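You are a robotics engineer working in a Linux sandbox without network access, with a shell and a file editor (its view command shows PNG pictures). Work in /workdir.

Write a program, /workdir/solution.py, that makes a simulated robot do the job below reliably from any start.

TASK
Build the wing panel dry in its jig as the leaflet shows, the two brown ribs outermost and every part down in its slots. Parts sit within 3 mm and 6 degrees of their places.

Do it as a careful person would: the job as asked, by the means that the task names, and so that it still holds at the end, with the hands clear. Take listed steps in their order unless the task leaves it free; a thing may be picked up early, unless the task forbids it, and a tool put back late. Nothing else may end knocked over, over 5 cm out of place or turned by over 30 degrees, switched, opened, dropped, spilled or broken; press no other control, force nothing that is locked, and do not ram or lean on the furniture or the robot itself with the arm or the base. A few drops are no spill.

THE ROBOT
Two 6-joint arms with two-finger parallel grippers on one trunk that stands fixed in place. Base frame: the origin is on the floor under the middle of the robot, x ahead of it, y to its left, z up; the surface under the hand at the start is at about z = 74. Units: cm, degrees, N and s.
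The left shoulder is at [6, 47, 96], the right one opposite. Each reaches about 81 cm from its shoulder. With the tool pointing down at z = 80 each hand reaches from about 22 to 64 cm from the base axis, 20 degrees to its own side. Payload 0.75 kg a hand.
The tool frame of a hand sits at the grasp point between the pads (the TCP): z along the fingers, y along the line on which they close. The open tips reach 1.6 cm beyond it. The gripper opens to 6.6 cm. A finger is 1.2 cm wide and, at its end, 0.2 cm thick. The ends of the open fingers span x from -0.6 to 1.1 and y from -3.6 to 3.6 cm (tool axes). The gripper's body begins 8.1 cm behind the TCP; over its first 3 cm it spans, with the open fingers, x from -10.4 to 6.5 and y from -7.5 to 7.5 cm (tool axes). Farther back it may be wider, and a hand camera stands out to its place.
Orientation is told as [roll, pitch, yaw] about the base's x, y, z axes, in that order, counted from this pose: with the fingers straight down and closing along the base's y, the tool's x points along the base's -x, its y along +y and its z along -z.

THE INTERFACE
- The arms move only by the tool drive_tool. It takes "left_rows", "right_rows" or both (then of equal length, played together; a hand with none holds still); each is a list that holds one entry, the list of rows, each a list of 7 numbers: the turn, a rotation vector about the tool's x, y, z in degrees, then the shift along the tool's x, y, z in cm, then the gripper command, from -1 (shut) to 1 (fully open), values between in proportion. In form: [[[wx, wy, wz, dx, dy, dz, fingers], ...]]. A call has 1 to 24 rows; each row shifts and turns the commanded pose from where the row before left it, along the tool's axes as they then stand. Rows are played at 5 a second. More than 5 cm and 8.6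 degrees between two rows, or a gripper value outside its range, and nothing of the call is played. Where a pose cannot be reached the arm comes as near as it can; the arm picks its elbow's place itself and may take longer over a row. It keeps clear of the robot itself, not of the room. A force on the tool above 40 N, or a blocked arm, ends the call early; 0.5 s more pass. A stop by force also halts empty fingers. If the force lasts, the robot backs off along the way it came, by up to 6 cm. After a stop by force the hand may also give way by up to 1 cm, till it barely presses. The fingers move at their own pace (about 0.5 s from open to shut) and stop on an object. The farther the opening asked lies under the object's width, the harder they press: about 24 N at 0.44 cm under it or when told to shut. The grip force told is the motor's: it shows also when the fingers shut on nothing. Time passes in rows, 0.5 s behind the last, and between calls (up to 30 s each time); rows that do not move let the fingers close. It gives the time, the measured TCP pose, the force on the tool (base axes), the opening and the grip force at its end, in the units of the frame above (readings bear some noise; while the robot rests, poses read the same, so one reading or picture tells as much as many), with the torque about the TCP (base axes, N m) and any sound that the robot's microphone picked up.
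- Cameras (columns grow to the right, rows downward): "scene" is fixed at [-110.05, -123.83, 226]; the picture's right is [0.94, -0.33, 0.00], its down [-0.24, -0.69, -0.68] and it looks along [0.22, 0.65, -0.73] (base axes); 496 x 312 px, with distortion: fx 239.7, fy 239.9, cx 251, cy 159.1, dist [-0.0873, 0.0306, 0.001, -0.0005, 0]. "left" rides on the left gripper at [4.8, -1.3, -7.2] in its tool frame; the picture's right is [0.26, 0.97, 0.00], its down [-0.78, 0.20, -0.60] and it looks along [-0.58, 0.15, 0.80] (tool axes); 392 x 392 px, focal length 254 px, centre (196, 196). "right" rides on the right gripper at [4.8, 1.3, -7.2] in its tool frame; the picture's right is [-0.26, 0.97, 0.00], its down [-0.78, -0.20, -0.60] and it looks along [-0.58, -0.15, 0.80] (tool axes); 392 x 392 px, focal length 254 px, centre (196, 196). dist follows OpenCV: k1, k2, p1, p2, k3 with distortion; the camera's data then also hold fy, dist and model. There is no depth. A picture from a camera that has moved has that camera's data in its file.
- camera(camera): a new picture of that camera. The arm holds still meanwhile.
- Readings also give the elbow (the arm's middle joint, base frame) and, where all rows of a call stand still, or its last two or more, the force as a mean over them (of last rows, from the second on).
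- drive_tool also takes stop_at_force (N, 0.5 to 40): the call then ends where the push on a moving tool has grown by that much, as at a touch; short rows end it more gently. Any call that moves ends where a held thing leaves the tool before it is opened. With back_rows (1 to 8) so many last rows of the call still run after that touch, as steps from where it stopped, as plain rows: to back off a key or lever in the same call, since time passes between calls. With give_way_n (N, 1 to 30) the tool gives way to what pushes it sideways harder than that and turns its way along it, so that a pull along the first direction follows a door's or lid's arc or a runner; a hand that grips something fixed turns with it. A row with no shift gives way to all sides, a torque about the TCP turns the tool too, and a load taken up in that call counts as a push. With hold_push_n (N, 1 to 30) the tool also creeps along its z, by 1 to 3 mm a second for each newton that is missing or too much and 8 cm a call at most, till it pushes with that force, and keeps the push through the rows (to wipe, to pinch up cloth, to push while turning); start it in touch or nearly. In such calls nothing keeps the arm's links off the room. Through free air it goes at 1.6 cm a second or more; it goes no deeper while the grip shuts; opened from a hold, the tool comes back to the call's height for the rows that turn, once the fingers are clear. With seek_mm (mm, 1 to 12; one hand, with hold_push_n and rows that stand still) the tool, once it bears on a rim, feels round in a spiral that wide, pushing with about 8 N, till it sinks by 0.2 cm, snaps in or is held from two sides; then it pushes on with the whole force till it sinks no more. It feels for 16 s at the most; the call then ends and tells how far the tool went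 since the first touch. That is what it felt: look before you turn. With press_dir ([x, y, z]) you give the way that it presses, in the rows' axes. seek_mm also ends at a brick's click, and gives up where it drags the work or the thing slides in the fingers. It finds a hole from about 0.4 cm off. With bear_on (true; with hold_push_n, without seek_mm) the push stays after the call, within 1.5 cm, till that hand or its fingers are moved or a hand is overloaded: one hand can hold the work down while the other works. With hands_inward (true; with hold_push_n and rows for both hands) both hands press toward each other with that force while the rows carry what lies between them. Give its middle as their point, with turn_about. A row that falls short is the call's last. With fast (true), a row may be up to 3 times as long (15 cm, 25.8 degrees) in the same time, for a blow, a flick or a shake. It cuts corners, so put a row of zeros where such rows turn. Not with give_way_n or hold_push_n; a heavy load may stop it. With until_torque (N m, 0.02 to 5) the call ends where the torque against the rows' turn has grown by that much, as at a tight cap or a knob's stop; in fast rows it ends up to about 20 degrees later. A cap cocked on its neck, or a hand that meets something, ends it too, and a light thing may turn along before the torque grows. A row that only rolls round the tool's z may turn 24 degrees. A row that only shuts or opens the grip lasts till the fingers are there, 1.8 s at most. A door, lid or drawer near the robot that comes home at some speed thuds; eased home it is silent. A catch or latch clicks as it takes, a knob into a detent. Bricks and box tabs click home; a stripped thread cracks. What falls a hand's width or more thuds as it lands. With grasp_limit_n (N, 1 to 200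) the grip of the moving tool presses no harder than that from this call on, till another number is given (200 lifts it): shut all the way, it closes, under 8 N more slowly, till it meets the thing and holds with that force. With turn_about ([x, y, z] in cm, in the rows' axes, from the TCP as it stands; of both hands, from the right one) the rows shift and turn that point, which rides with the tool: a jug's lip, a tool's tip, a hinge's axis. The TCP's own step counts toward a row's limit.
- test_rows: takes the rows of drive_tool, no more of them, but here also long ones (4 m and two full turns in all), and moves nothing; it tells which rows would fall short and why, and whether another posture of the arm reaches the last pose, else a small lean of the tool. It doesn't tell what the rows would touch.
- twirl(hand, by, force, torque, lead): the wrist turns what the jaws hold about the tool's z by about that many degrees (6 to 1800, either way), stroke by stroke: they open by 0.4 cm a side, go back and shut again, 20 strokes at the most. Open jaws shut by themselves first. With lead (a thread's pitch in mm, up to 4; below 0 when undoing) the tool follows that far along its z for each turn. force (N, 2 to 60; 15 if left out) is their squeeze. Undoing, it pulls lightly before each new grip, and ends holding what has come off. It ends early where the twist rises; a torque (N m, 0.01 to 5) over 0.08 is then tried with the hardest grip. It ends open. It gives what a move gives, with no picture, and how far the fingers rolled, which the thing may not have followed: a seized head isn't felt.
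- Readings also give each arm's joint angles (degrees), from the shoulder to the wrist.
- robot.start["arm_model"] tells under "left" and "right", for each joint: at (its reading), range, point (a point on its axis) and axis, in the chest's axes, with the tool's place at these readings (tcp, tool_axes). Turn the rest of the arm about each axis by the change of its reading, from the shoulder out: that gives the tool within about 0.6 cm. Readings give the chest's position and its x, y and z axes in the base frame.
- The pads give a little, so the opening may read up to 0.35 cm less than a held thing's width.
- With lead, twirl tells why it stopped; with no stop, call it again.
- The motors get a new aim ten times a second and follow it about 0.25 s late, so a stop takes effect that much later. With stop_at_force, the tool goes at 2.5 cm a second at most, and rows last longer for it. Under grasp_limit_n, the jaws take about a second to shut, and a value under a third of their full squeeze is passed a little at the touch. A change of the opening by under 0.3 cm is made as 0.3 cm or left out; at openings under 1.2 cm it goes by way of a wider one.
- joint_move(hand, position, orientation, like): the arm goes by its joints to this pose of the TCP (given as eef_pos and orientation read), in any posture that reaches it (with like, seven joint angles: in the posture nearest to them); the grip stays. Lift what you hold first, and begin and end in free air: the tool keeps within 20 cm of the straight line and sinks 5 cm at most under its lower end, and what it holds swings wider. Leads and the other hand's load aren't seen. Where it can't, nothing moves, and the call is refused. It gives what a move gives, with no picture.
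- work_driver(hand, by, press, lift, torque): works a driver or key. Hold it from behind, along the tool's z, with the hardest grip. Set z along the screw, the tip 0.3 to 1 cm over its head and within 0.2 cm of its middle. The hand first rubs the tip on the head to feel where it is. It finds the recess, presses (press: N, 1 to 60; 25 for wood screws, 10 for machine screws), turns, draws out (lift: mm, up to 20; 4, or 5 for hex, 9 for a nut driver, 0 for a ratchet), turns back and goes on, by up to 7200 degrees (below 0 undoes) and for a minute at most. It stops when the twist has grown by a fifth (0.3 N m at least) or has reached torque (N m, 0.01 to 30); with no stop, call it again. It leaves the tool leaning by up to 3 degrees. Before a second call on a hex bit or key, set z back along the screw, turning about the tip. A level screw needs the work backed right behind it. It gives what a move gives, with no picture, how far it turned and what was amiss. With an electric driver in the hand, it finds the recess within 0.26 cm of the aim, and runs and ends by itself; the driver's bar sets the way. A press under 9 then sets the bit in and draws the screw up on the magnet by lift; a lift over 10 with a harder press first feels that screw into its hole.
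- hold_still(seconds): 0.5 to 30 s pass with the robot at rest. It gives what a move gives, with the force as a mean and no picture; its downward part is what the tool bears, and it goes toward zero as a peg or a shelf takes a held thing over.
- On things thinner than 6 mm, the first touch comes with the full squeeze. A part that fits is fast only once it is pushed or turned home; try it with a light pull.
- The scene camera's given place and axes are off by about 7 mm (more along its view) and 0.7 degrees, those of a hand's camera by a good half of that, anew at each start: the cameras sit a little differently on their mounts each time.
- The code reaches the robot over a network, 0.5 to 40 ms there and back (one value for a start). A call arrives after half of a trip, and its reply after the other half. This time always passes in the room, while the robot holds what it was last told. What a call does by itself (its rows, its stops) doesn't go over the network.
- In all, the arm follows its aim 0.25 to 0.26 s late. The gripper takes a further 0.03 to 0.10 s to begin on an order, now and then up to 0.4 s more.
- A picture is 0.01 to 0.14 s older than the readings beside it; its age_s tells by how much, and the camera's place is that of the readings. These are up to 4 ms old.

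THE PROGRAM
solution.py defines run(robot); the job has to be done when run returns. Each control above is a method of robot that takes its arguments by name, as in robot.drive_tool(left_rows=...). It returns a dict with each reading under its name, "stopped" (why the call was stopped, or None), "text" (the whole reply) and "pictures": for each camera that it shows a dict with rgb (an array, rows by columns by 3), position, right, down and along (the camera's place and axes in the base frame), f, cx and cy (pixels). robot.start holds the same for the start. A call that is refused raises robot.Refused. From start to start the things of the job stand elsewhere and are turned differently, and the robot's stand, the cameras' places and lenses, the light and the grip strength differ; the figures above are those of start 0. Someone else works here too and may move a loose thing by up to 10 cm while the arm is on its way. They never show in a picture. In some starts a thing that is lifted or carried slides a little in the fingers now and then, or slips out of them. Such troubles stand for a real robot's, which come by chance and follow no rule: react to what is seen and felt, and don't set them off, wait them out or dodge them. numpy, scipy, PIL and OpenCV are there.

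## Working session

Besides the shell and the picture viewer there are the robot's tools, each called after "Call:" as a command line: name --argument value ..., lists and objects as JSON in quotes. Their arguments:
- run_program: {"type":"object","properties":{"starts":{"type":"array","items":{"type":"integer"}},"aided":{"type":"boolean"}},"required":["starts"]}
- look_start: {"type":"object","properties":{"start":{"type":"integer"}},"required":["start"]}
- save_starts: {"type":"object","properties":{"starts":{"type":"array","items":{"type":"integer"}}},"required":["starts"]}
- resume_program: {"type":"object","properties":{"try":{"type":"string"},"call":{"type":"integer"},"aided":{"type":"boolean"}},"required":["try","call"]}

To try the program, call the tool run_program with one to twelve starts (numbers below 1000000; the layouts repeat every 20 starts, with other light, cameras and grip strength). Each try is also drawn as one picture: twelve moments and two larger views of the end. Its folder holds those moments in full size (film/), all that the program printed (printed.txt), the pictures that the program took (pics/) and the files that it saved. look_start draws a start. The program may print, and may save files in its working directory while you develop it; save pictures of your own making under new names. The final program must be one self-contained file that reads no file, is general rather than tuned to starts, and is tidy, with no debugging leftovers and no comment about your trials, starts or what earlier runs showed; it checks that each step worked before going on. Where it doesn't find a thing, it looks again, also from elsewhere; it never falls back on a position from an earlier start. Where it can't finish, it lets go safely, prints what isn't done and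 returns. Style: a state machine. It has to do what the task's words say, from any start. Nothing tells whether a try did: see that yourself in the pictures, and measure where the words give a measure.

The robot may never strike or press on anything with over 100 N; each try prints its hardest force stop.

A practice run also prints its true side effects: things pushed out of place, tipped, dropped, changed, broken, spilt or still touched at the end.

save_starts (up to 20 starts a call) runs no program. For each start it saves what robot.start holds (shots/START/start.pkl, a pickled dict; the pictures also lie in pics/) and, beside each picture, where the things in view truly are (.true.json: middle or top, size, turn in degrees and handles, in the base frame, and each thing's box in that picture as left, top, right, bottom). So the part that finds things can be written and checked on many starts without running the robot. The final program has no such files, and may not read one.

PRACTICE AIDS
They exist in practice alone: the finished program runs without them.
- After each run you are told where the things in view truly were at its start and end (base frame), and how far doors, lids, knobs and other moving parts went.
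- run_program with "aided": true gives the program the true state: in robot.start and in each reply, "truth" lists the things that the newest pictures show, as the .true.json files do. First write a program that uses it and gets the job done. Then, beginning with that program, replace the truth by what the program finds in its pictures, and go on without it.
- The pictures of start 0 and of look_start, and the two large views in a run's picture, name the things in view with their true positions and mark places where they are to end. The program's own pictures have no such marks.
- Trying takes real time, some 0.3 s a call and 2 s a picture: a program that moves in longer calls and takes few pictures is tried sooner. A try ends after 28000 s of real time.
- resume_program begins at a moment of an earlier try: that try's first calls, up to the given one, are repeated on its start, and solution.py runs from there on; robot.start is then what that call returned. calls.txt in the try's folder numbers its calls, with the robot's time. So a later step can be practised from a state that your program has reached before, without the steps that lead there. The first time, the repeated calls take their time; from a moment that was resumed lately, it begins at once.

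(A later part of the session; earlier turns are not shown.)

View /workdir/tmp/a.png

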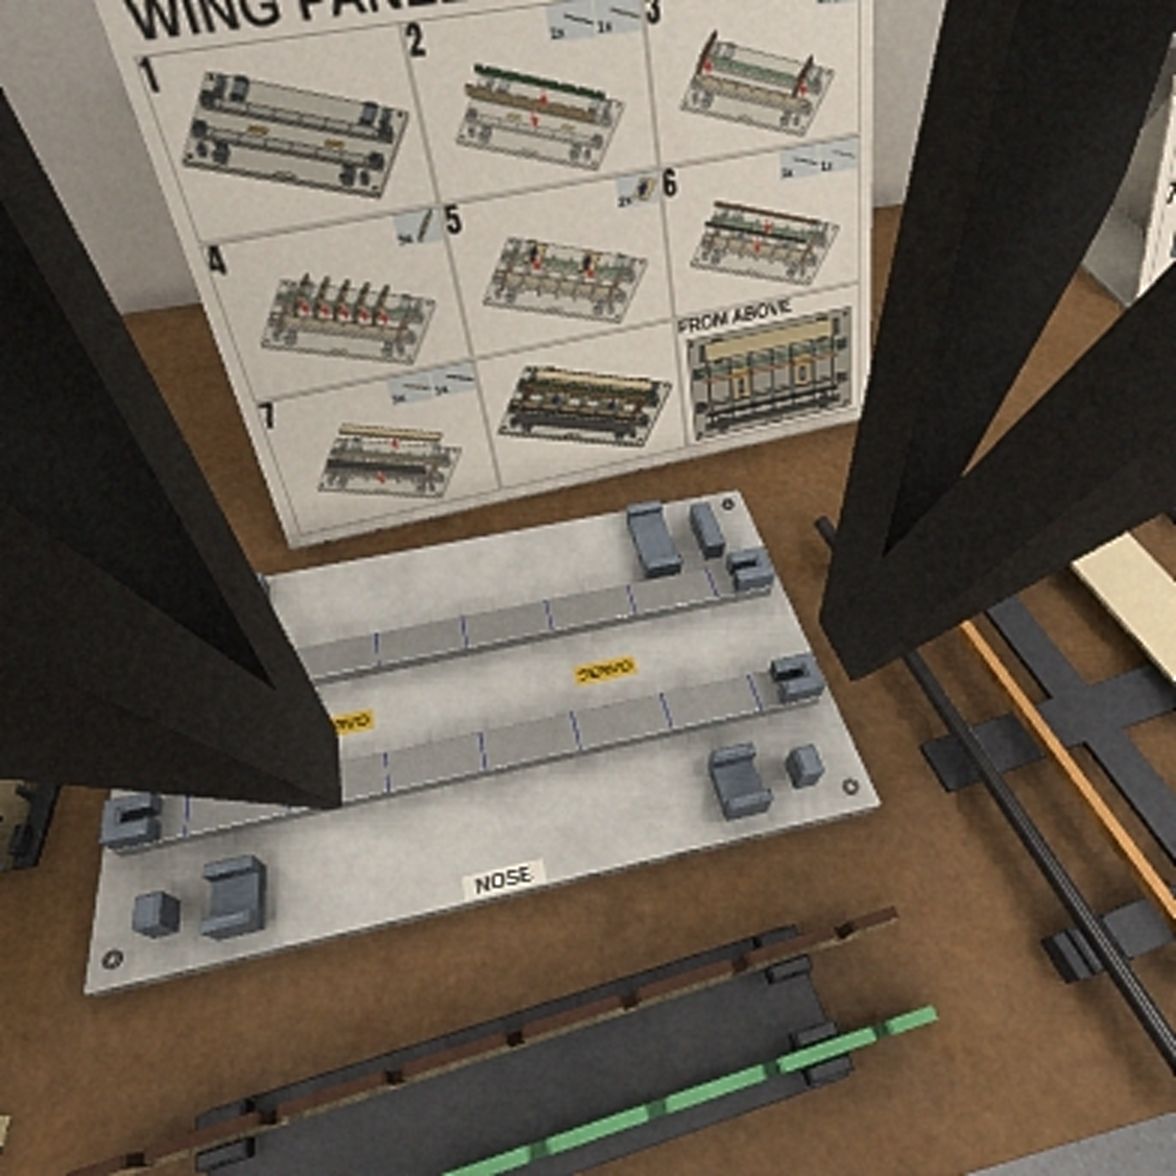

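View /workdir/tmp/b.png

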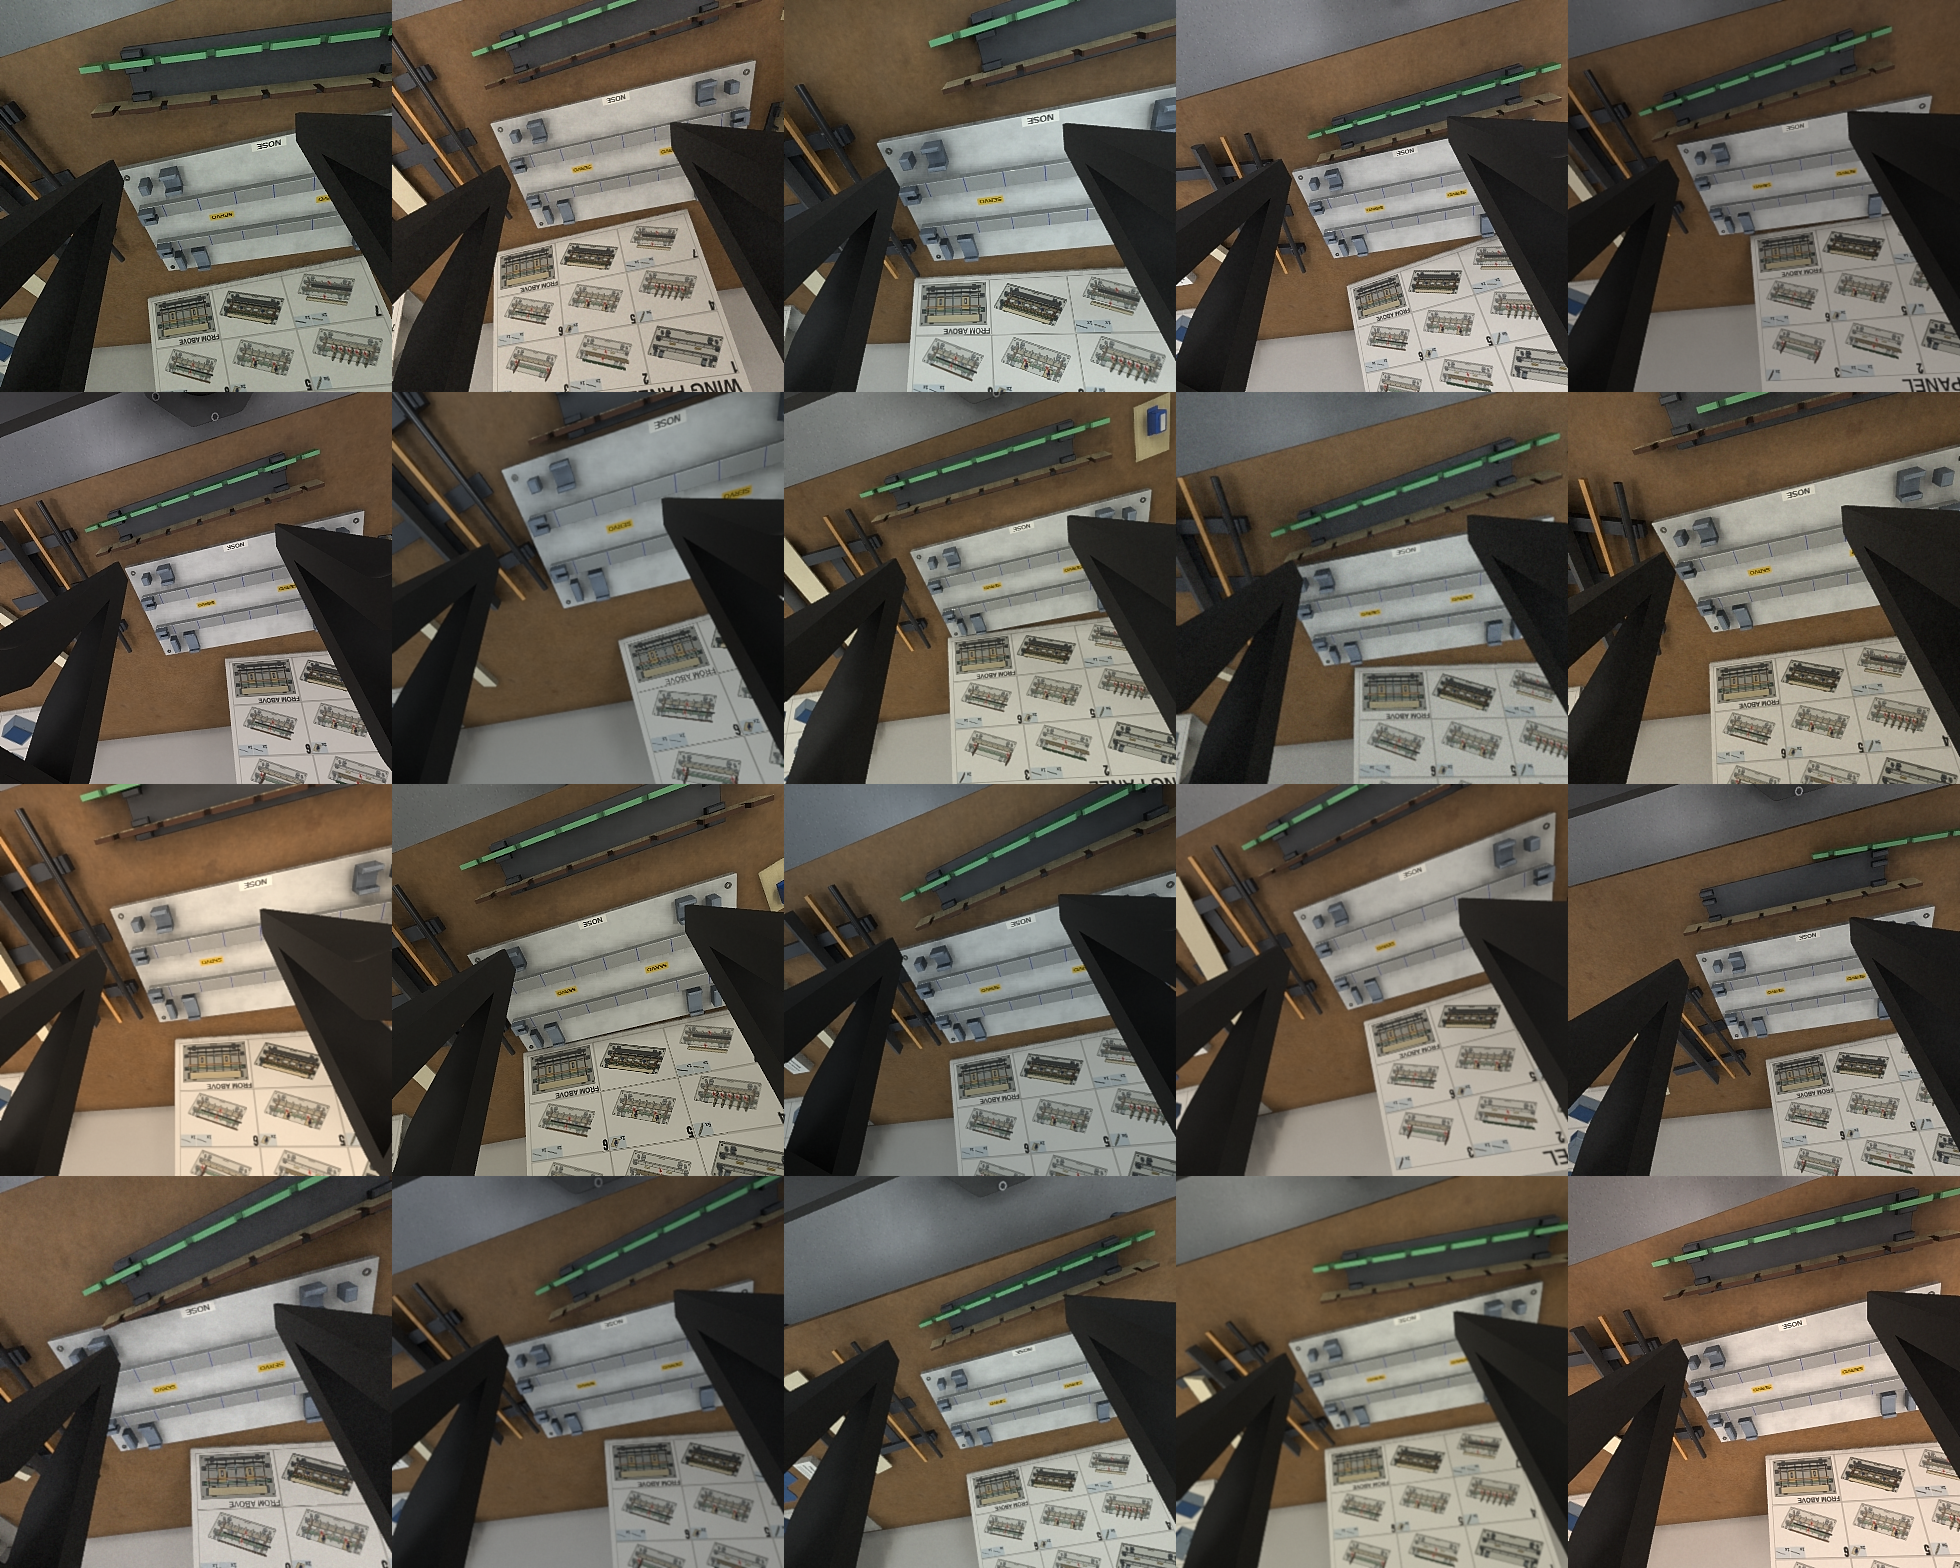

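View /workdir/tmp/c.png

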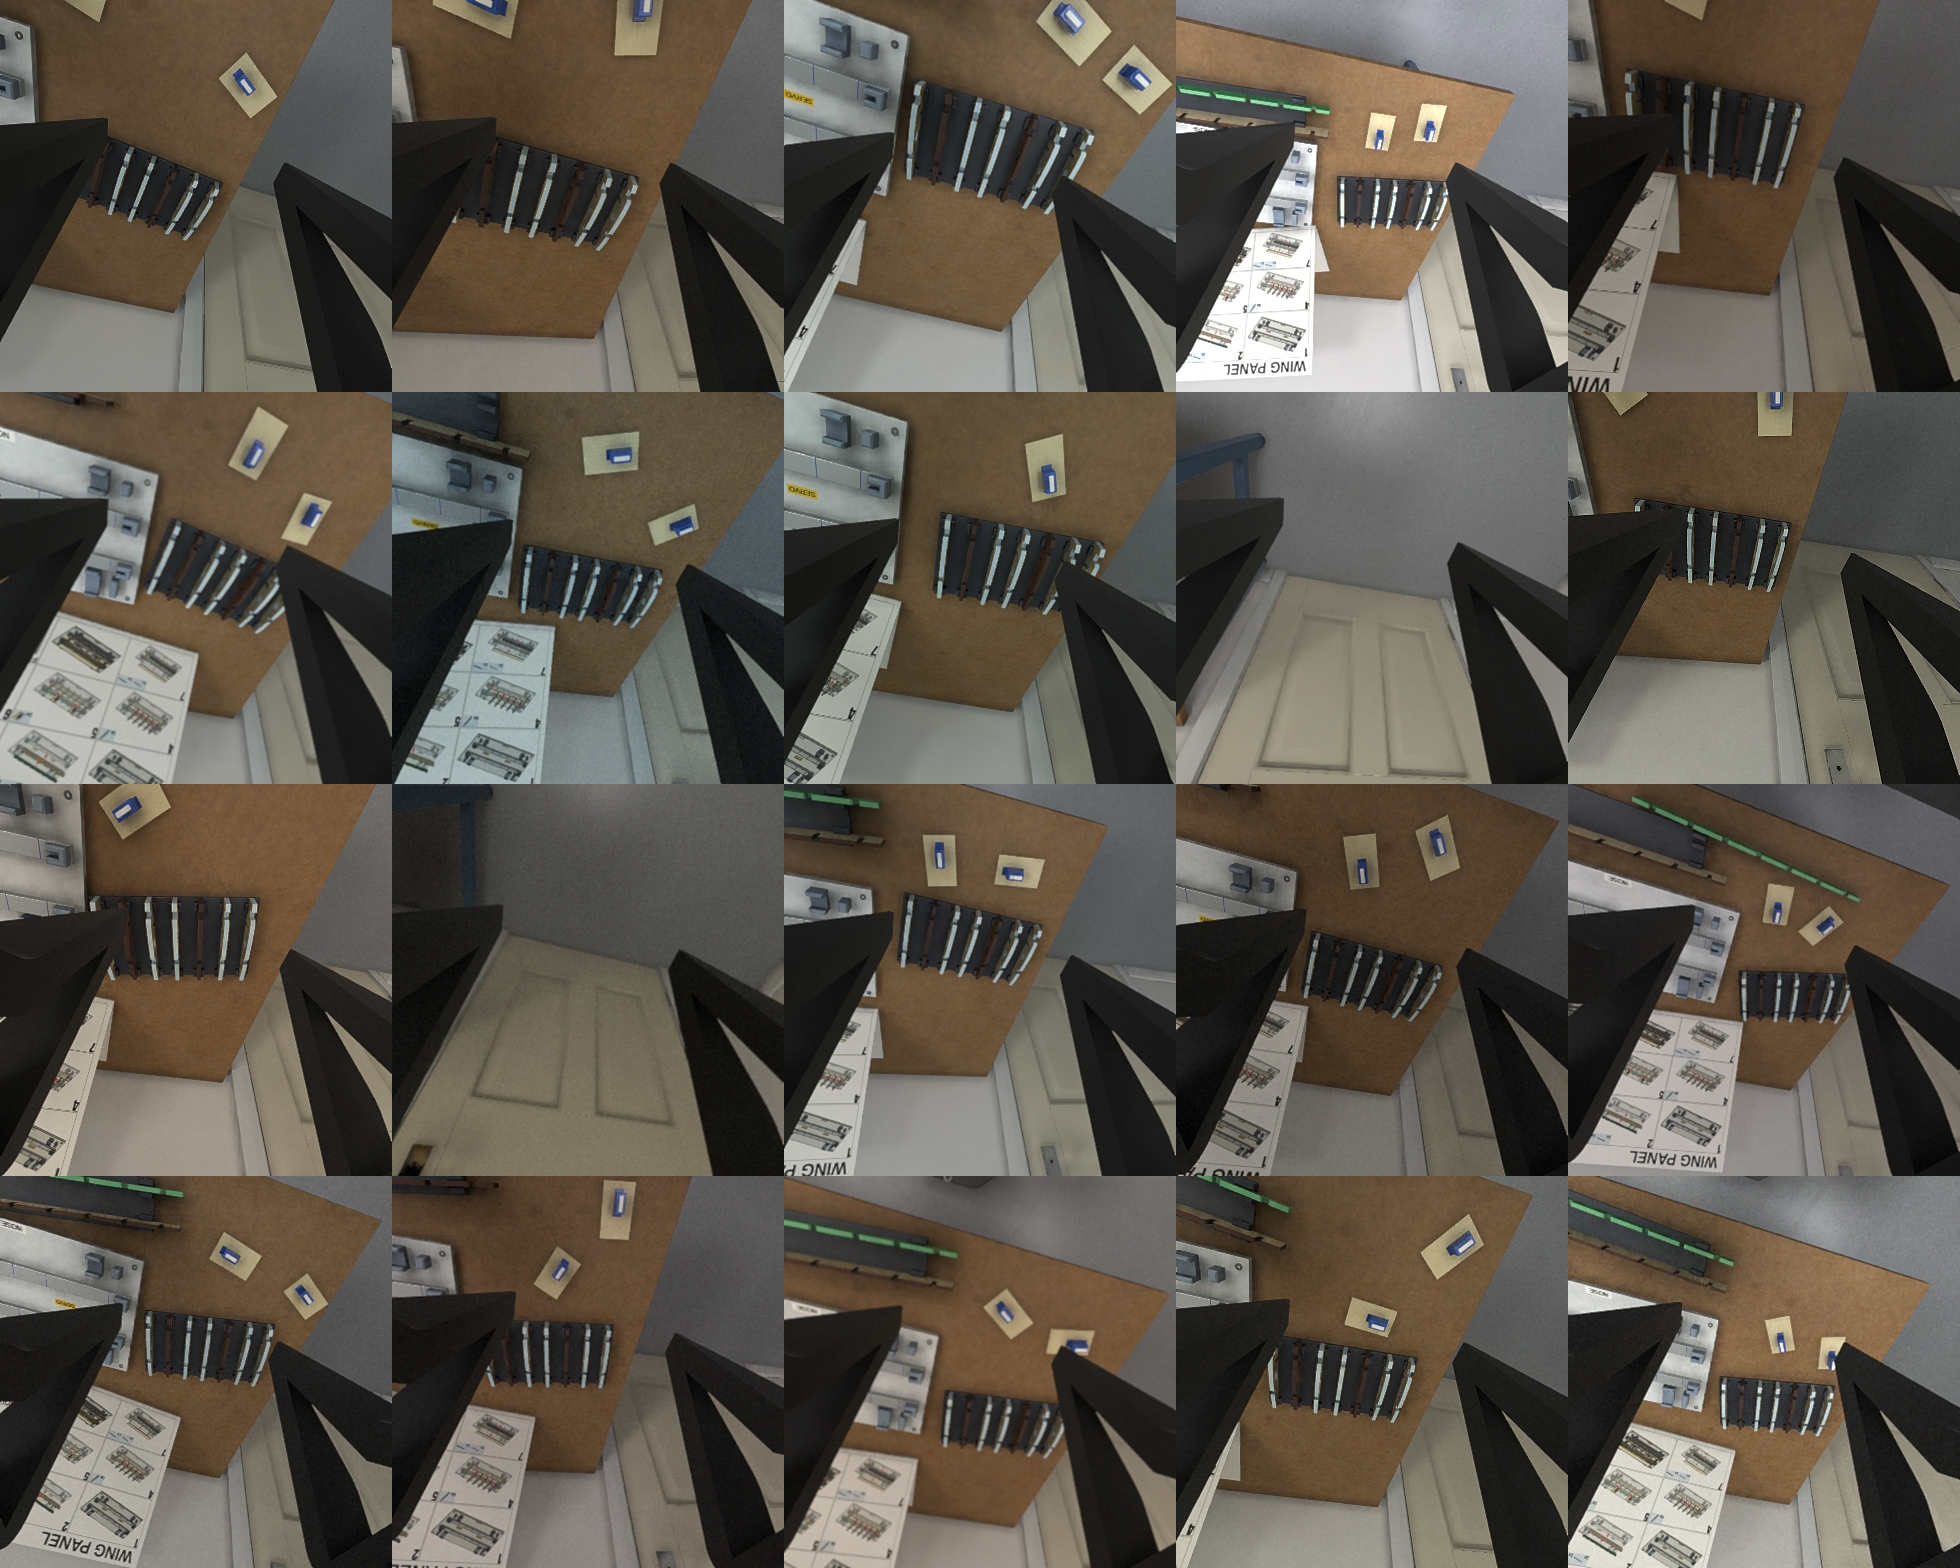

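View /workdir/tmp/d.png

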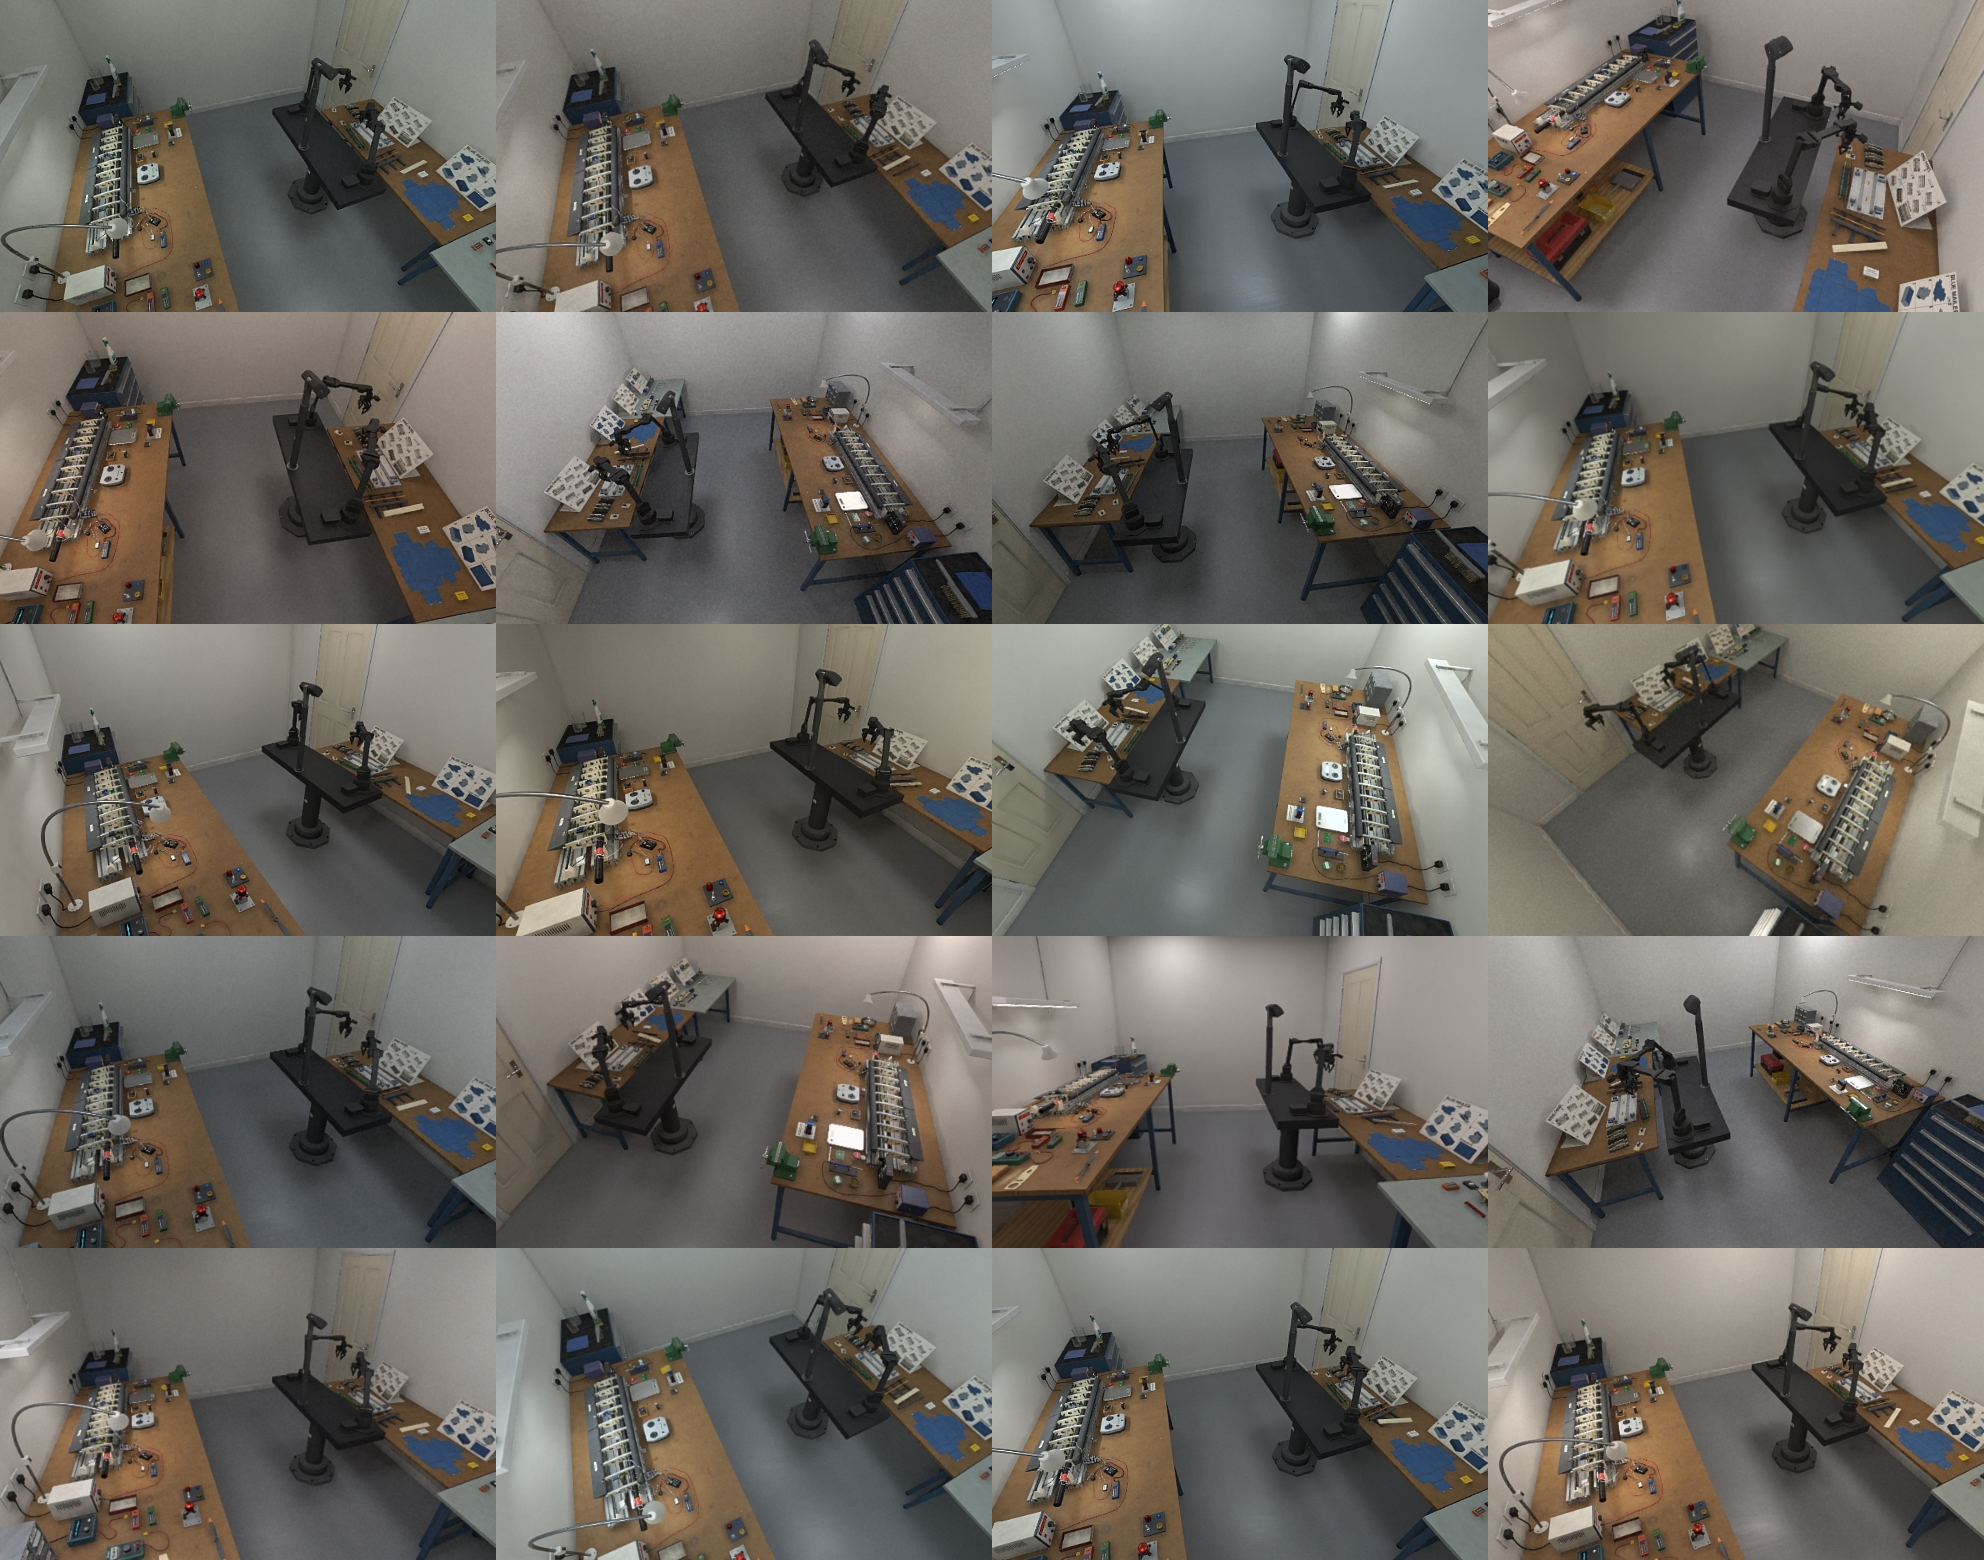

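```bash
cd /workdir; python3 -c "
import json,pickle
for i in range(20):
    s=pickle.load(open(f'shots/{i}/start.pkl','rb'))
    print('== start',i,'L',s['left_eef_pos'],'R',s['right_eef_pos'],'chest',s['chest position'], s['arm_model']['left']['point'][1])
    t={}
    for c in ['left','right','scene']:
        for th in json.load(open(f'shots/{i}/pics/000_{c}.true.json'))['things']:
            t[(th['name'],tuple(th['centre']))]=th
    print('; '.join('%s %s y%d t%d'%(''.join(w[0] for w in th['name'].split()) if th['name'] not in('servo mount',) else 'SV',','.join(str(x) for x in th['centre']),th['yaw'],th['tilt']) for th in t.values()))
    print({th['name']:th['size'] for th in t.values()} if i<3 else '')
"
```

```text
== start 0 L [42.13, 41.07, 102.08] R [34.82, -4.13, 95.92] chest [0.01, -0.01, 96.0] [6.0, 47.0, 0.0]
ms 39.4,1.3,76.0 y-98 t0; rs 35.4,1.9,75.5 y-98 t0; er 63.7,40.8,76.1 y-96 t0; fcr 64.4,47.7,76.1 y-96 t0; fcr 64.1,44.3,76.1 y-96 t0; fcr 63.3,37.3,76.1 y-96 t0; fcr 62.9,33.8,76.1 y-96 t0; er 62.5,30.4,76.1 y-96 t0; SV 43.4,47.4,75.5 y-30 t0; SV 39.5,25.4,75.5 y-12 t0; ct 45.3,-25.9,75.9 y6 t0; ss 45.7,-29.9,75.8 y6 t0; les 46.2,-34.6,76.5 y6 t0; tes 63.8,-46.2,74.6 y6 t0; sh 37.4,1.6,74.8 y-98 t0; rh 63.3,37.3,74.7 y-96 t0
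{'main spar': [35.0, 0.5, 2.9], 'rear spar': [35.0, 0.5, 1.8], 'end rib': [0.6, 13.3, 3.0], 'foam core rib': [0.6, 13.3, 3.0], 'servo mount': [4.2, 6.8, 3.0], 'carbon tube': [32.6, 1.0, 1.0], 'spruce stringer': [32.6, 0.6, 0.8], 'leading edge strip': [30.6, 1.8, 2.3], 'trailing edge strip': [30.6, 3.8, 1.3], 'spar holder': [27.0, 6.4, 1.7], 'rib holder': [23.6, 13.2, 1.5]}
== start 1 L [38.46, 16.21, 96.06] R [35.47, -22.18, 106.57] chest [-0.0, -0.01, 96.0] [6.0, 47.0, 0.0]
ms 34.0,-18.0,76.0 y-87 t0; rs 30.0,-18.2,75.5 y-87 t0; er 55.4,19.2,76.1 y-97 t0; fcr 56.2,26.1,76.1 y-97 t0; fcr 55.8,22.6,76.1 y-97 t0; fcr 55.0,15.7,76.1 y-97 t0; fcr 54.5,12.2,76.1 y-97 t0; fcr 53.7,5.3,76.1 y-97 t0; er 54.1,8.7,76.1 y-97 t0; SV 32.7,22.1,75.5 y-77 t0; SV 34.6,7.6,75.5 y170 t0; ct 41.7,-43.5,75.9 y6 t0; ss 42.1,-47.5,75.8 y6 t0; les 47.2,-66.6,75.1 y-176 t0; tes 43.3,-58.4,76.0 y6 t0; rh 55.0,15.7,74.7 y-97 t0
{'main spar': [35.0, 0.5, 2.9], 'rear spar': [35.0, 0.5, 1.8], 'end rib': [0.6, 13.3, 3.0], 'foam core rib': [0.6, 13.3, 3.0], 'servo mount': [4.2, 6.8, 3.0], 'carbon tube': [32.6, 1.0, 1.0], 'spruce stringer': [32.6, 0.6, 0.8], 'leading edge strip': [30.6, 1.8, 2.3], 'trailing edge strip': [30.6, 3.8, 1.3], 'rib holder': [23.6, 13.2, 1.5]}
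== start 2 L [41.13, 26.05, 99.58] R [34.43, -7.15, 95.94] chest [-0.01, -0.02, 95.99] [6.0, 47.0, 0.0]
ms 34.7,4.9,76.0 y-87 t0; rs 30.7,4.7,75.5 y-87 t0; er 50.0,32.7,76.1 y-87 t0; fcr 49.6,39.7,76.1 y-87 t0; fcr 49.8,36.2,76.1 y-87 t0; fcr 50.2,29.2,76.1 y-87 t0; fcr 50.4,25.7,76.1 y-87 t0; fcr 50.8,18.7,76.1 y-87 t0; er 50.6,22.2,76.1 y-87 t0; SV 33.8,32.5,75.5 y-20 t0; SV 36.3,42.0,75.5 y-17 t0; ct 48.4,-27.3,75.9 y2 t0; ss 48.6,-31.2,75.8 y2 t0; les 48.7,-36.0,76.5 y2 t0; tes 56.1,-49.3,74.6 y-1 t0; sh 32.7,4.8,74.8 y-87 t0
{'main spar': [35.0, 0.5, 2.9], 'rear spar': [35.0, 0.5, 1.8], 'end rib': [0.6, 13.3, 3.0], 'foam core rib': [0.6, 13.3, 3.0], 'servo mount': [4.2, 6.8, 3.0], 'carbon tube': [32.6, 1.0, 1.0], 'spruce stringer': [32.6, 0.6, 0.8], 'leading edge strip': [30.6, 1.8, 2.3], 'trailing edge strip': [30.6, 3.8, 1.3], 'spar holder': [27.0, 6.4, 1.7]}
== start 3 L [26.38, 12.01, 108.77] R [32.02, -14.91, 105.12] chest [-0.01, 0.0, 95.99] [6.0, 47.0, 0.0]
ms 42.8,-9.7,76.0 y-88 t0; rs 38.8,-9.9,75.5 y-88 t0; er 56.6,26.3,76.1 y-83 t0; fcr 55.7,33.2,76.1 y-83 t0; fcr 56.1,29.7,76.1 y-83 t0; fcr 57.0,22.8,76.1 y-83 t0; fcr 57.4,19.3,76.1 y-83 t0; fcr 58.3,12.4,76.1 y-83 t0; er 57.8,15.8,76.1 y-83 t0; SV 40.9,16.7,75.5 y92 t0; SV 37.6,24.9,75.5 y96 t0; ct 53.0,-38.5,75.9 y-8 t0; ss 52.5,-42.5,75.8 y-8 t0; les 51.9,-47.2,76.5 y-8 t0; tes 56.0,-57.9,75.8 y-156 t5; sh 40.8,-9.8,74.8 y-88 t0

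== start 4 L [43.98, 35.5, 102.66] R [28.32, -5.21, 105.9] chest [0.0, -0.01, 95.98] [6.0, 47.0, 0.0]
ms 36.1,-7.8,76.0 y-85 t0; rs 32.1,-8.1,75.5 y-85 t0; er 55.1,34.3,76.1 y-90 t0; fcr 55.1,41.3,76.1 y-90 t0; fcr 55.1,37.8,76.1 y-90 t0; fcr 55.1,30.8,76.1 y-90 t0; fcr 55.1,27.3,76.1 y-90 t0; fcr 55.2,20.3,76.1 y-90 t0; er 55.2,23.8,76.1 y-90 t0; SV 33.6,40.3,75.5 y38 t0; SV 37.8,26.7,75.5 y-103 t0; ct 43.1,-29.6,75.9 y1 t0; ss 43.2,-33.6,75.8 y1 t0; les 43.2,-38.3,76.5 y1 t0; tes 52.0,-44.6,76.0 y-179 t5; rh 55.1,30.8,74.7 y-90 t0

== start 5 L [36.31, 20.59, 103.0] R [28.39, -4.78, 105.66] chest [0.01, -0.01, 96.0] [6.0, 47.0, 0.0]
ms 35.0,-7.9,76.0 y-87 t0; rs 31.0,-8.1,75.5 y-87 t0; er 53.9,33.0,76.1 y-98 t0; fcr 54.9,39.9,76.1 y-98 t0; fcr 54.4,36.5,76.1 y-98 t0; fcr 53.4,29.5,76.1 y-98 t0; fcr 52.9,26.1,76.1 y-98 t0; fcr 51.9,19.1,76.1 y-98 t0; er 52.4,22.6,76.1 y-98 t0; SV 33.5,27.0,75.5 y80 t0; SV 40.2,37.6,75.5 y-90 t0; ct 42.3,-30.1,75.9 y1 t0; ss 42.4,-34.1,75.8 y1 t0; les 42.5,-38.8,76.5 y1 t0; tes 51.6,-48.3,76.0 y-153 t5; sh 33.0,-8.0,74.8 y-87 t0

== start 6 L [34.54, 7.51, 102.91] R [41.39, -28.33, 100.47] chest [0.01, 0.01, 96.0] [6.0, 47.0, 0.0]
ms 38.3,-15.7,76.0 y-90 t0; rs 29.5,-17.7,74.9 y89 t0; er 57.3,17.9,76.1 y-88 t0; fcr 57.0,24.9,76.1 y-88 t0; fcr 57.2,21.4,76.1 y-88 t0; fcr 57.5,14.4,76.1 y-88 t0; fcr 57.6,10.9,76.1 y-88 t0; fcr 57.9,3.9,76.1 y-88 t0; er 57.7,7.4,76.1 y-88 t0; SV 35.8,11.3,75.5 y-159 t0; SV 42.5,23.6,75.5 y-140 t0; ct 41.2,-42.3,75.9 y11 t0; ss 42.0,-46.2,75.8 y11 t0; les 42.9,-50.8,76.5 y11 t0; tes 63.5,-62.7,74.6 y-173 t0; sh 36.3,-15.7,74.8 y-90 t0

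== start 7 L [41.67, 25.08, 100.57] R [28.21, -6.16, 107.09] chest [-0.01, 0.02, 96.01] [6.0, 47.0, 0.0]
ms 33.2,-8.0,76.0 y-90 t0; rs 29.2,-8.0,75.5 y-90 t0; er 54.6,36.9,76.1 y-86 t0; fcr 54.1,43.9,76.1 y-86 t0; fcr 54.3,40.4,76.1 y-86 t0; fcr 54.9,33.4,76.1 y-86 t0; fcr 55.1,29.9,76.1 y-86 t0; fcr 55.7,22.9,76.1 y-86 t0; er 55.4,26.4,76.1 y-86 t0; SV 32.3,15.7,75.5 y-84 t0; SV 40.7,32.7,75.5 y119 t0; ct 46.7,-28.8,75.9 y0 t0; ss 46.7,-32.8,75.8 y0 t0; les 45.5,-50.1,75.1 y179 t0; tes 46.7,-43.8,76.0 y0 t0; rh 54.9,33.4,74.7 y-86 t0

== start 8 L [30.6, 73.47, 99.13] R [33.85, -9.77, 100.71] chest [-0.01, 0.01, 96.0] [6.0, 47.0, 0.0]
ms 41.2,-7.7,76.0 y-84 t0; rs 37.2,-8.2,75.5 y-84 t0; ct 47.0,-32.4,75.9 y-11 t0; ss 46.2,-36.4,75.8 y-11 t0; les 45.3,-41.0,76.5 y-11 t0; tes 58.9,-56.0,74.8 y-141 t1; sh 39.2,-7.9,74.8 y-84 t0; sh 45.4,-40.5,75.0 y-101 t0

== start 9 L [44.09, 36.64, 104.65] R [34.55, -6.81, 99.87] chest [-0.01, -0.01, 96.0] [6.0, 47.0, 0.0]
ms 32.3,-2.0,76.0 y-91 t0; rs 30.4,5.7,75.5 y-91 t0; er 62.0,36.8,76.1 y-90 t0; fcr 62.0,43.8,76.1 y-90 t0; fcr 62.0,40.3,76.1 y-90 t0; fcr 62.0,33.3,76.1 y-90 t0; fcr 62.0,29.8,76.1 y-90 t0; fcr 62.1,22.8,76.1 y-90 t0; er 62.1,26.3,76.1 y-90 t0; SV 40.8,39.1,75.5 y-78 t0; SV 41.5,20.7,75.5 y-51 t0; ct 49.6,-29.5,75.9 y-20 t0; ss 48.2,-33.2,75.8 y-20 t0; les 46.6,-37.6,76.5 y-20 t0; tes 44.4,-43.5,76.0 y-20 t0; sh 30.3,-1.9,74.8 y-91 t0

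== start 10 L [42.61, 34.34, 101.69] R [34.96, -3.41, 100.45] chest [0.0, -0.01, 96.0] [6.0, 47.0, 0.0]
ms 32.2,2.3,76.0 y-90 t0; rs 28.2,2.3,75.5 y-90 t0; er 55.8,37.6,76.1 y-78 t0; fcr 54.4,44.5,76.1 y-78 t0; fcr 55.1,41.1,76.1 y-78 t0; fcr 56.5,34.2,76.1 y-78 t0; fcr 57.2,30.8,76.1 y-78 t0; fcr 58.6,23.9,76.1 y-78 t0; er 57.9,27.3,76.1 y-78 t0; SV 40.7,26.7,75.5 y41 t0; ct 43.6,-21.6,75.9 y4 t0; ss 43.9,-25.6,75.8 y4 t0; les 44.2,-30.3,76.5 y4 t0; tes 49.4,-40.3,75.4 y169 t3; sh 30.2,2.3,74.8 y-90 t0; rh 56.5,34.2,74.7 y-78 t0

== start 11 L [32.43, 71.97, 106.85] R [33.21, -12.03, 102.32] chest [0.01, 0.01, 96.01] [6.0, 47.0, 0.0]
ms 33.0,-9.0,76.0 y-89 t0; rs 29.0,-9.1,75.5 y-89 t0; SV 43.8,12.2,75.5 y109 t0; ct 44.8,-35.7,75.9 y1 t0; ss 44.8,-39.7,75.8 y1 t0; les 44.9,-44.4,76.5 y1 t0; tes 53.1,-57.1,74.6 y0 t0; sh 31.0,-9.1,74.8 y-89 t0; sh 44.9,-43.9,75.0 y-89 t0; wpl 73.2,-13.8,87.3 y-91 t0

== start 12 L [32.4, 26.47, 106.74] R [34.89, -4.02, 100.44] chest [-0.02, 0.0, 96.01] [6.0, 47.0, 0.0]
ms 39.9,0.4,76.0 y-84 t0; rs 36.0,0.0,75.5 y-84 t0; er 52.4,35.3,76.1 y-93 t0; fcr 52.8,42.3,76.1 y-93 t0; fcr 52.6,38.8,76.1 y-93 t0; fcr 52.2,31.8,76.1 y-93 t0; fcr 52.0,28.3,76.1 y-93 t0; fcr 51.5,21.3,76.1 y-93 t0; er 51.7,24.8,76.1 y-93 t0; SV 39.5,25.3,75.5 y-78 t0; SV 38.6,36.9,75.5 y6 t0; ct 49.8,-25.1,75.9 y1 t0; ss 49.9,-29.1,75.8 y1 t0; les 50.0,-33.8,76.5 y1 t0; tes 53.0,-48.1,74.6 y178 t0; sh 37.9,0.2,74.8 y-84 t0

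== start 13 L [33.61, 11.04, 104.43] R [34.99, -22.93, 107.76] chest [0.01, -0.0, 95.99] [6.0, 47.0, 0.0]
ms 32.8,-21.6,76.0 y-87 t0; rs 28.8,-21.8,75.5 y-87 t0; er 55.8,19.1,76.1 y-92 t0; fcr 56.0,26.1,76.1 y-92 t0; fcr 55.9,22.6,76.1 y-92 t0; fcr 55.7,15.6,76.1 y-92 t0; fcr 55.6,12.1,76.1 y-92 t0; fcr 55.4,5.1,76.1 y-92 t0; er 55.5,8.6,76.1 y-92 t0; SV 36.7,9.5,75.5 y111 t0; SV 32.4,18.9,75.5 y-50 t0; ct 44.3,-43.1,75.9 y0 t0; ss 44.3,-47.1,75.8 y0 t0; les 54.6,-65.0,75.1 y-1 t0; tes 43.9,-56.2,76.0 y-14 t0; sh 30.8,-21.7,74.8 y-87 t0

== start 14 L [26.47, 11.87, 108.28] R [26.42, -11.7, 106.67] chest [0.02, 0.01, 96.01] [6.0, 47.0, 0.0]
ms 35.3,-9.9,76.0 y-90 t0; rs 30.3,11.2,74.9 y-94 t0; er 54.6,30.5,76.1 y-74 t0; fcr 52.6,37.2,76.1 y-74 t0; fcr 53.6,33.8,76.1 y-74 t0; fcr 55.6,27.1,76.1 y-74 t0; fcr 56.6,23.7,76.1 y-74 t0; fcr 58.5,17.0,76.1 y-74 t0; er 57.5,20.4,76.1 y-74 t0; SV 37.1,16.8,75.5 y100 t0; SV 38.4,25.4,75.5 y-116 t0; ct 58.3,-30.3,75.9 y10 t0; ss 59.0,-34.2,75.8 y10 t0; les 59.8,-38.9,76.5 y10 t0; tes 66.1,-49.8,75.4 y-18 t3; sh 33.3,-9.9,74.8 y-90 t0

== start 15 L [33.62, 24.96, 108.49] R [35.03, -2.05, 95.81] chest [-0.0, 0.01, 95.99] [6.0, 47.0, 0.0]
ms 36.7,3.2,76.0 y-81 t0; rs 32.8,2.5,75.5 y-81 t0; er 52.0,33.5,76.1 y-79 t0; fcr 50.7,40.4,76.1 y-79 t0; fcr 51.4,36.9,76.1 y-79 t0; fcr 52.7,30.0,76.1 y-79 t0; fcr 53.3,26.6,76.1 y-79 t0; fcr 54.6,19.7,76.1 y-79 t0; er 53.9,23.2,76.1 y-79 t0; SV 38.1,43.0,75.5 y-30 t0; SV 35.6,29.5,75.5 y-12 t0; ct 51.0,-29.1,75.9 y-2 t0; ss 50.9,-33.1,75.8 y-2 t0; les 50.7,-37.9,76.5 y-2 t0; tes 51.3,-50.6,75.6 y-146 t3; sh 34.8,2.8,74.8 y-81 t0

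== start 16 L [35.25, 32.27, 107.73] R [28.69, -2.24, 103.28] chest [0.0, 0.02, 95.98] [6.0, 47.0, 0.0]
ms 34.5,5.3,76.0 y-82 t0; rs 30.5,4.7,75.5 y-82 t0; er 56.2,34.4,76.1 y-84 t0; fcr 55.5,41.4,76.1 y-84 t0; fcr 55.9,37.9,76.1 y-84 t0; fcr 56.6,30.9,76.1 y-84 t0; fcr 56.9,27.4,76.1 y-84 t0; fcr 57.6,20.5,76.1 y-84 t0; er 57.3,23.9,76.1 y-84 t0; SV 32.1,38.4,75.5 y-83 t0; SV 41.8,31.1,75.5 y-117 t0; ct 43.2,-26.2,75.9 y8 t0; ss 43.8,-30.2,75.8 y8 t0; les 44.5,-34.8,76.5 y8 t0; tes 58.3,-52.9,74.6 y178 t0; sh 32.5,5.0,74.8 y-82 t0

== start 17 L [32.21, 14.55, 103.33] R [26.86, -10.7, 106.67] chest [0.01, 0.0, 96.01] [6.0, 47.0, 0.0]
ms 38.2,-5.7,76.0 y-85 t0; rs 34.3,-6.0,75.5 y-85 t0; er 60.6,29.8,76.1 y-84 t0; fcr 59.8,36.7,76.1 y-84 t0; fcr 60.2,33.3,76.1 y-84 t0; fcr 61.0,26.3,76.1 y-84 t0; fcr 61.4,22.8,76.1 y-84 t0; fcr 62.1,15.9,76.1 y-84 t0; er 61.7,19.3,76.1 y-84 t0; SV 39.2,20.7,75.5 y-35 t0; SV 41.0,31.6,75.5 y-168 t0; ct 51.4,-34.2,75.9 y5 t0; ss 51.8,-38.2,75.8 y5 t0; les 51.7,-56.2,75.1 y-1 t0; tes 52.7,-49.2,76.0 y5 t0; sh 36.2,-5.9,74.8 y-85 t0

== start 18 L [35.13, 29.67, 102.39] R [28.09, -6.43, 104.01] chest [0.0, -0.01, 95.99] [6.0, 47.0, 0.0]
ms 35.8,2.8,76.0 y-96 t0; rs 31.8,3.2,75.5 y-96 t0; er 56.1,34.0,76.1 y-87 t0; fcr 55.7,40.9,76.1 y-87 t0; fcr 55.9,37.4,76.1 y-87 t0; fcr 56.3,30.5,76.1 y-87 t0; fcr 56.5,27.0,76.1 y-87 t0; fcr 56.9,20.0,76.1 y-87 t0; er 56.7,23.5,76.1 y-87 t0; SV 32.8,40.4,75.5 y-127 t0; SV 44.3,32.7,75.5 y176 t0; ct 50.0,-27.2,75.9 y9 t0; ss 50.6,-31.1,75.8 y9 t0; les 51.3,-35.8,76.5 y9 t0; tes 56.8,-44.8,75.4 y169 t3; sh 33.8,3.0,74.8 y-96 t0

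== start 19 L [31.58, 16.07, 107.88] R [34.42, -7.4, 102.41] chest [0.01, -0.01, 96.02] [6.0, 47.0, 0.0]
ms 38.2,-6.1,76.0 y-94 t0; rs 34.2,-5.8,75.5 y-94 t0; er 60.9,29.4,76.1 y-79 t0; fcr 59.6,36.3,76.1 y-79 t0; fcr 60.3,32.8,76.1 y-79 t0; fcr 61.6,26.0,76.1 y-79 t0; fcr 62.3,22.5,76.1 y-79 t0; fcr 63.6,15.6,76.1 y-79 t0; er 62.9,19.1,76.1 y-79 t0; SV 45.3,22.1,75.5 y118 t0; SV 46.2,32.4,75.5 y107 t0; ct 53.6,-31.5,75.9 y-4 t0; ss 53.3,-35.5,75.8 y-4 t0; les 53.0,-40.2,76.5 y-4 t0; tes 51.7,-54.2,75.5 y25 t3; sh 36.2,-6.0,74.8 y-94 t0
```

```bash
cd /workdir; cat > solution.py <<'E'
import numpy as np, os, sys, time
from scipy.spatial.transform import Rotation as Rot
R0=np.diag([-1.,1,-1])
def ori2R(o): return Rot.from_euler('xyz',o,degrees=True).as_matrix()@R0
def run(robot):
    print(os.getcwd(), sys.version, os.listdir('.'))
    s=robot.start
    print(s.get('truth'))
    print([a for a in dir(robot) if not a.startswith('_')])
    def show(r,h='right'):
        print(r['clock'],r[h+'_eef_pos'],r[h+'_orientation'],r[h+'_wrist_force'],r[h+'_width'],r['stopped'],list(r['pictures']))
    r=robot.drive_tool(right_rows=[[[0,0,0,0,0,0,1]]]); show(r); print(r['text']); print(list(r))
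    for k in range(3):
        r=robot.drive_tool(right_rows=[[[0,0,0,0,0,0,1]]]); show(r)
    for k in range(10):
        r=robot.drive_tool(right_rows=[[[0,0,0,-0.1,0,0,1]]]); show(r)
    for k in range(10):
        r=robot.drive_tool(right_rows=[[[0,0,0,0.1,0,0,1]]]); show(r)
    for k in range(10):
        r=robot.drive_tool(right_rows=[[[0,0,0,0,0.1,0,1]]]); show(r)
    for k in range(10):
        r=robot.drive_tool(right_rows=[[[0,0,0,0,-0.1,0,1]]]); show(r)
    for k in range(10):
        r=robot.drive_tool(right_rows=[[[0,0,0,0,0,0.1,1]]]); show(r)
    for k in range(10):
        r=robot.drive_tool(right_rows=[[[0,0,0,0,0,-0.1,1]]]); show(r)
    r=robot.camera(camera='right'); print(r['text']); print(list(r)); print(r.get('truth'))
    r=robot.hold_still(seconds=2); show(r)
    r=robot.test_rows(right_rows=[[[0,0,0,-60,0,0,1]]]); print(r)
E
```

```text
(no output)
```

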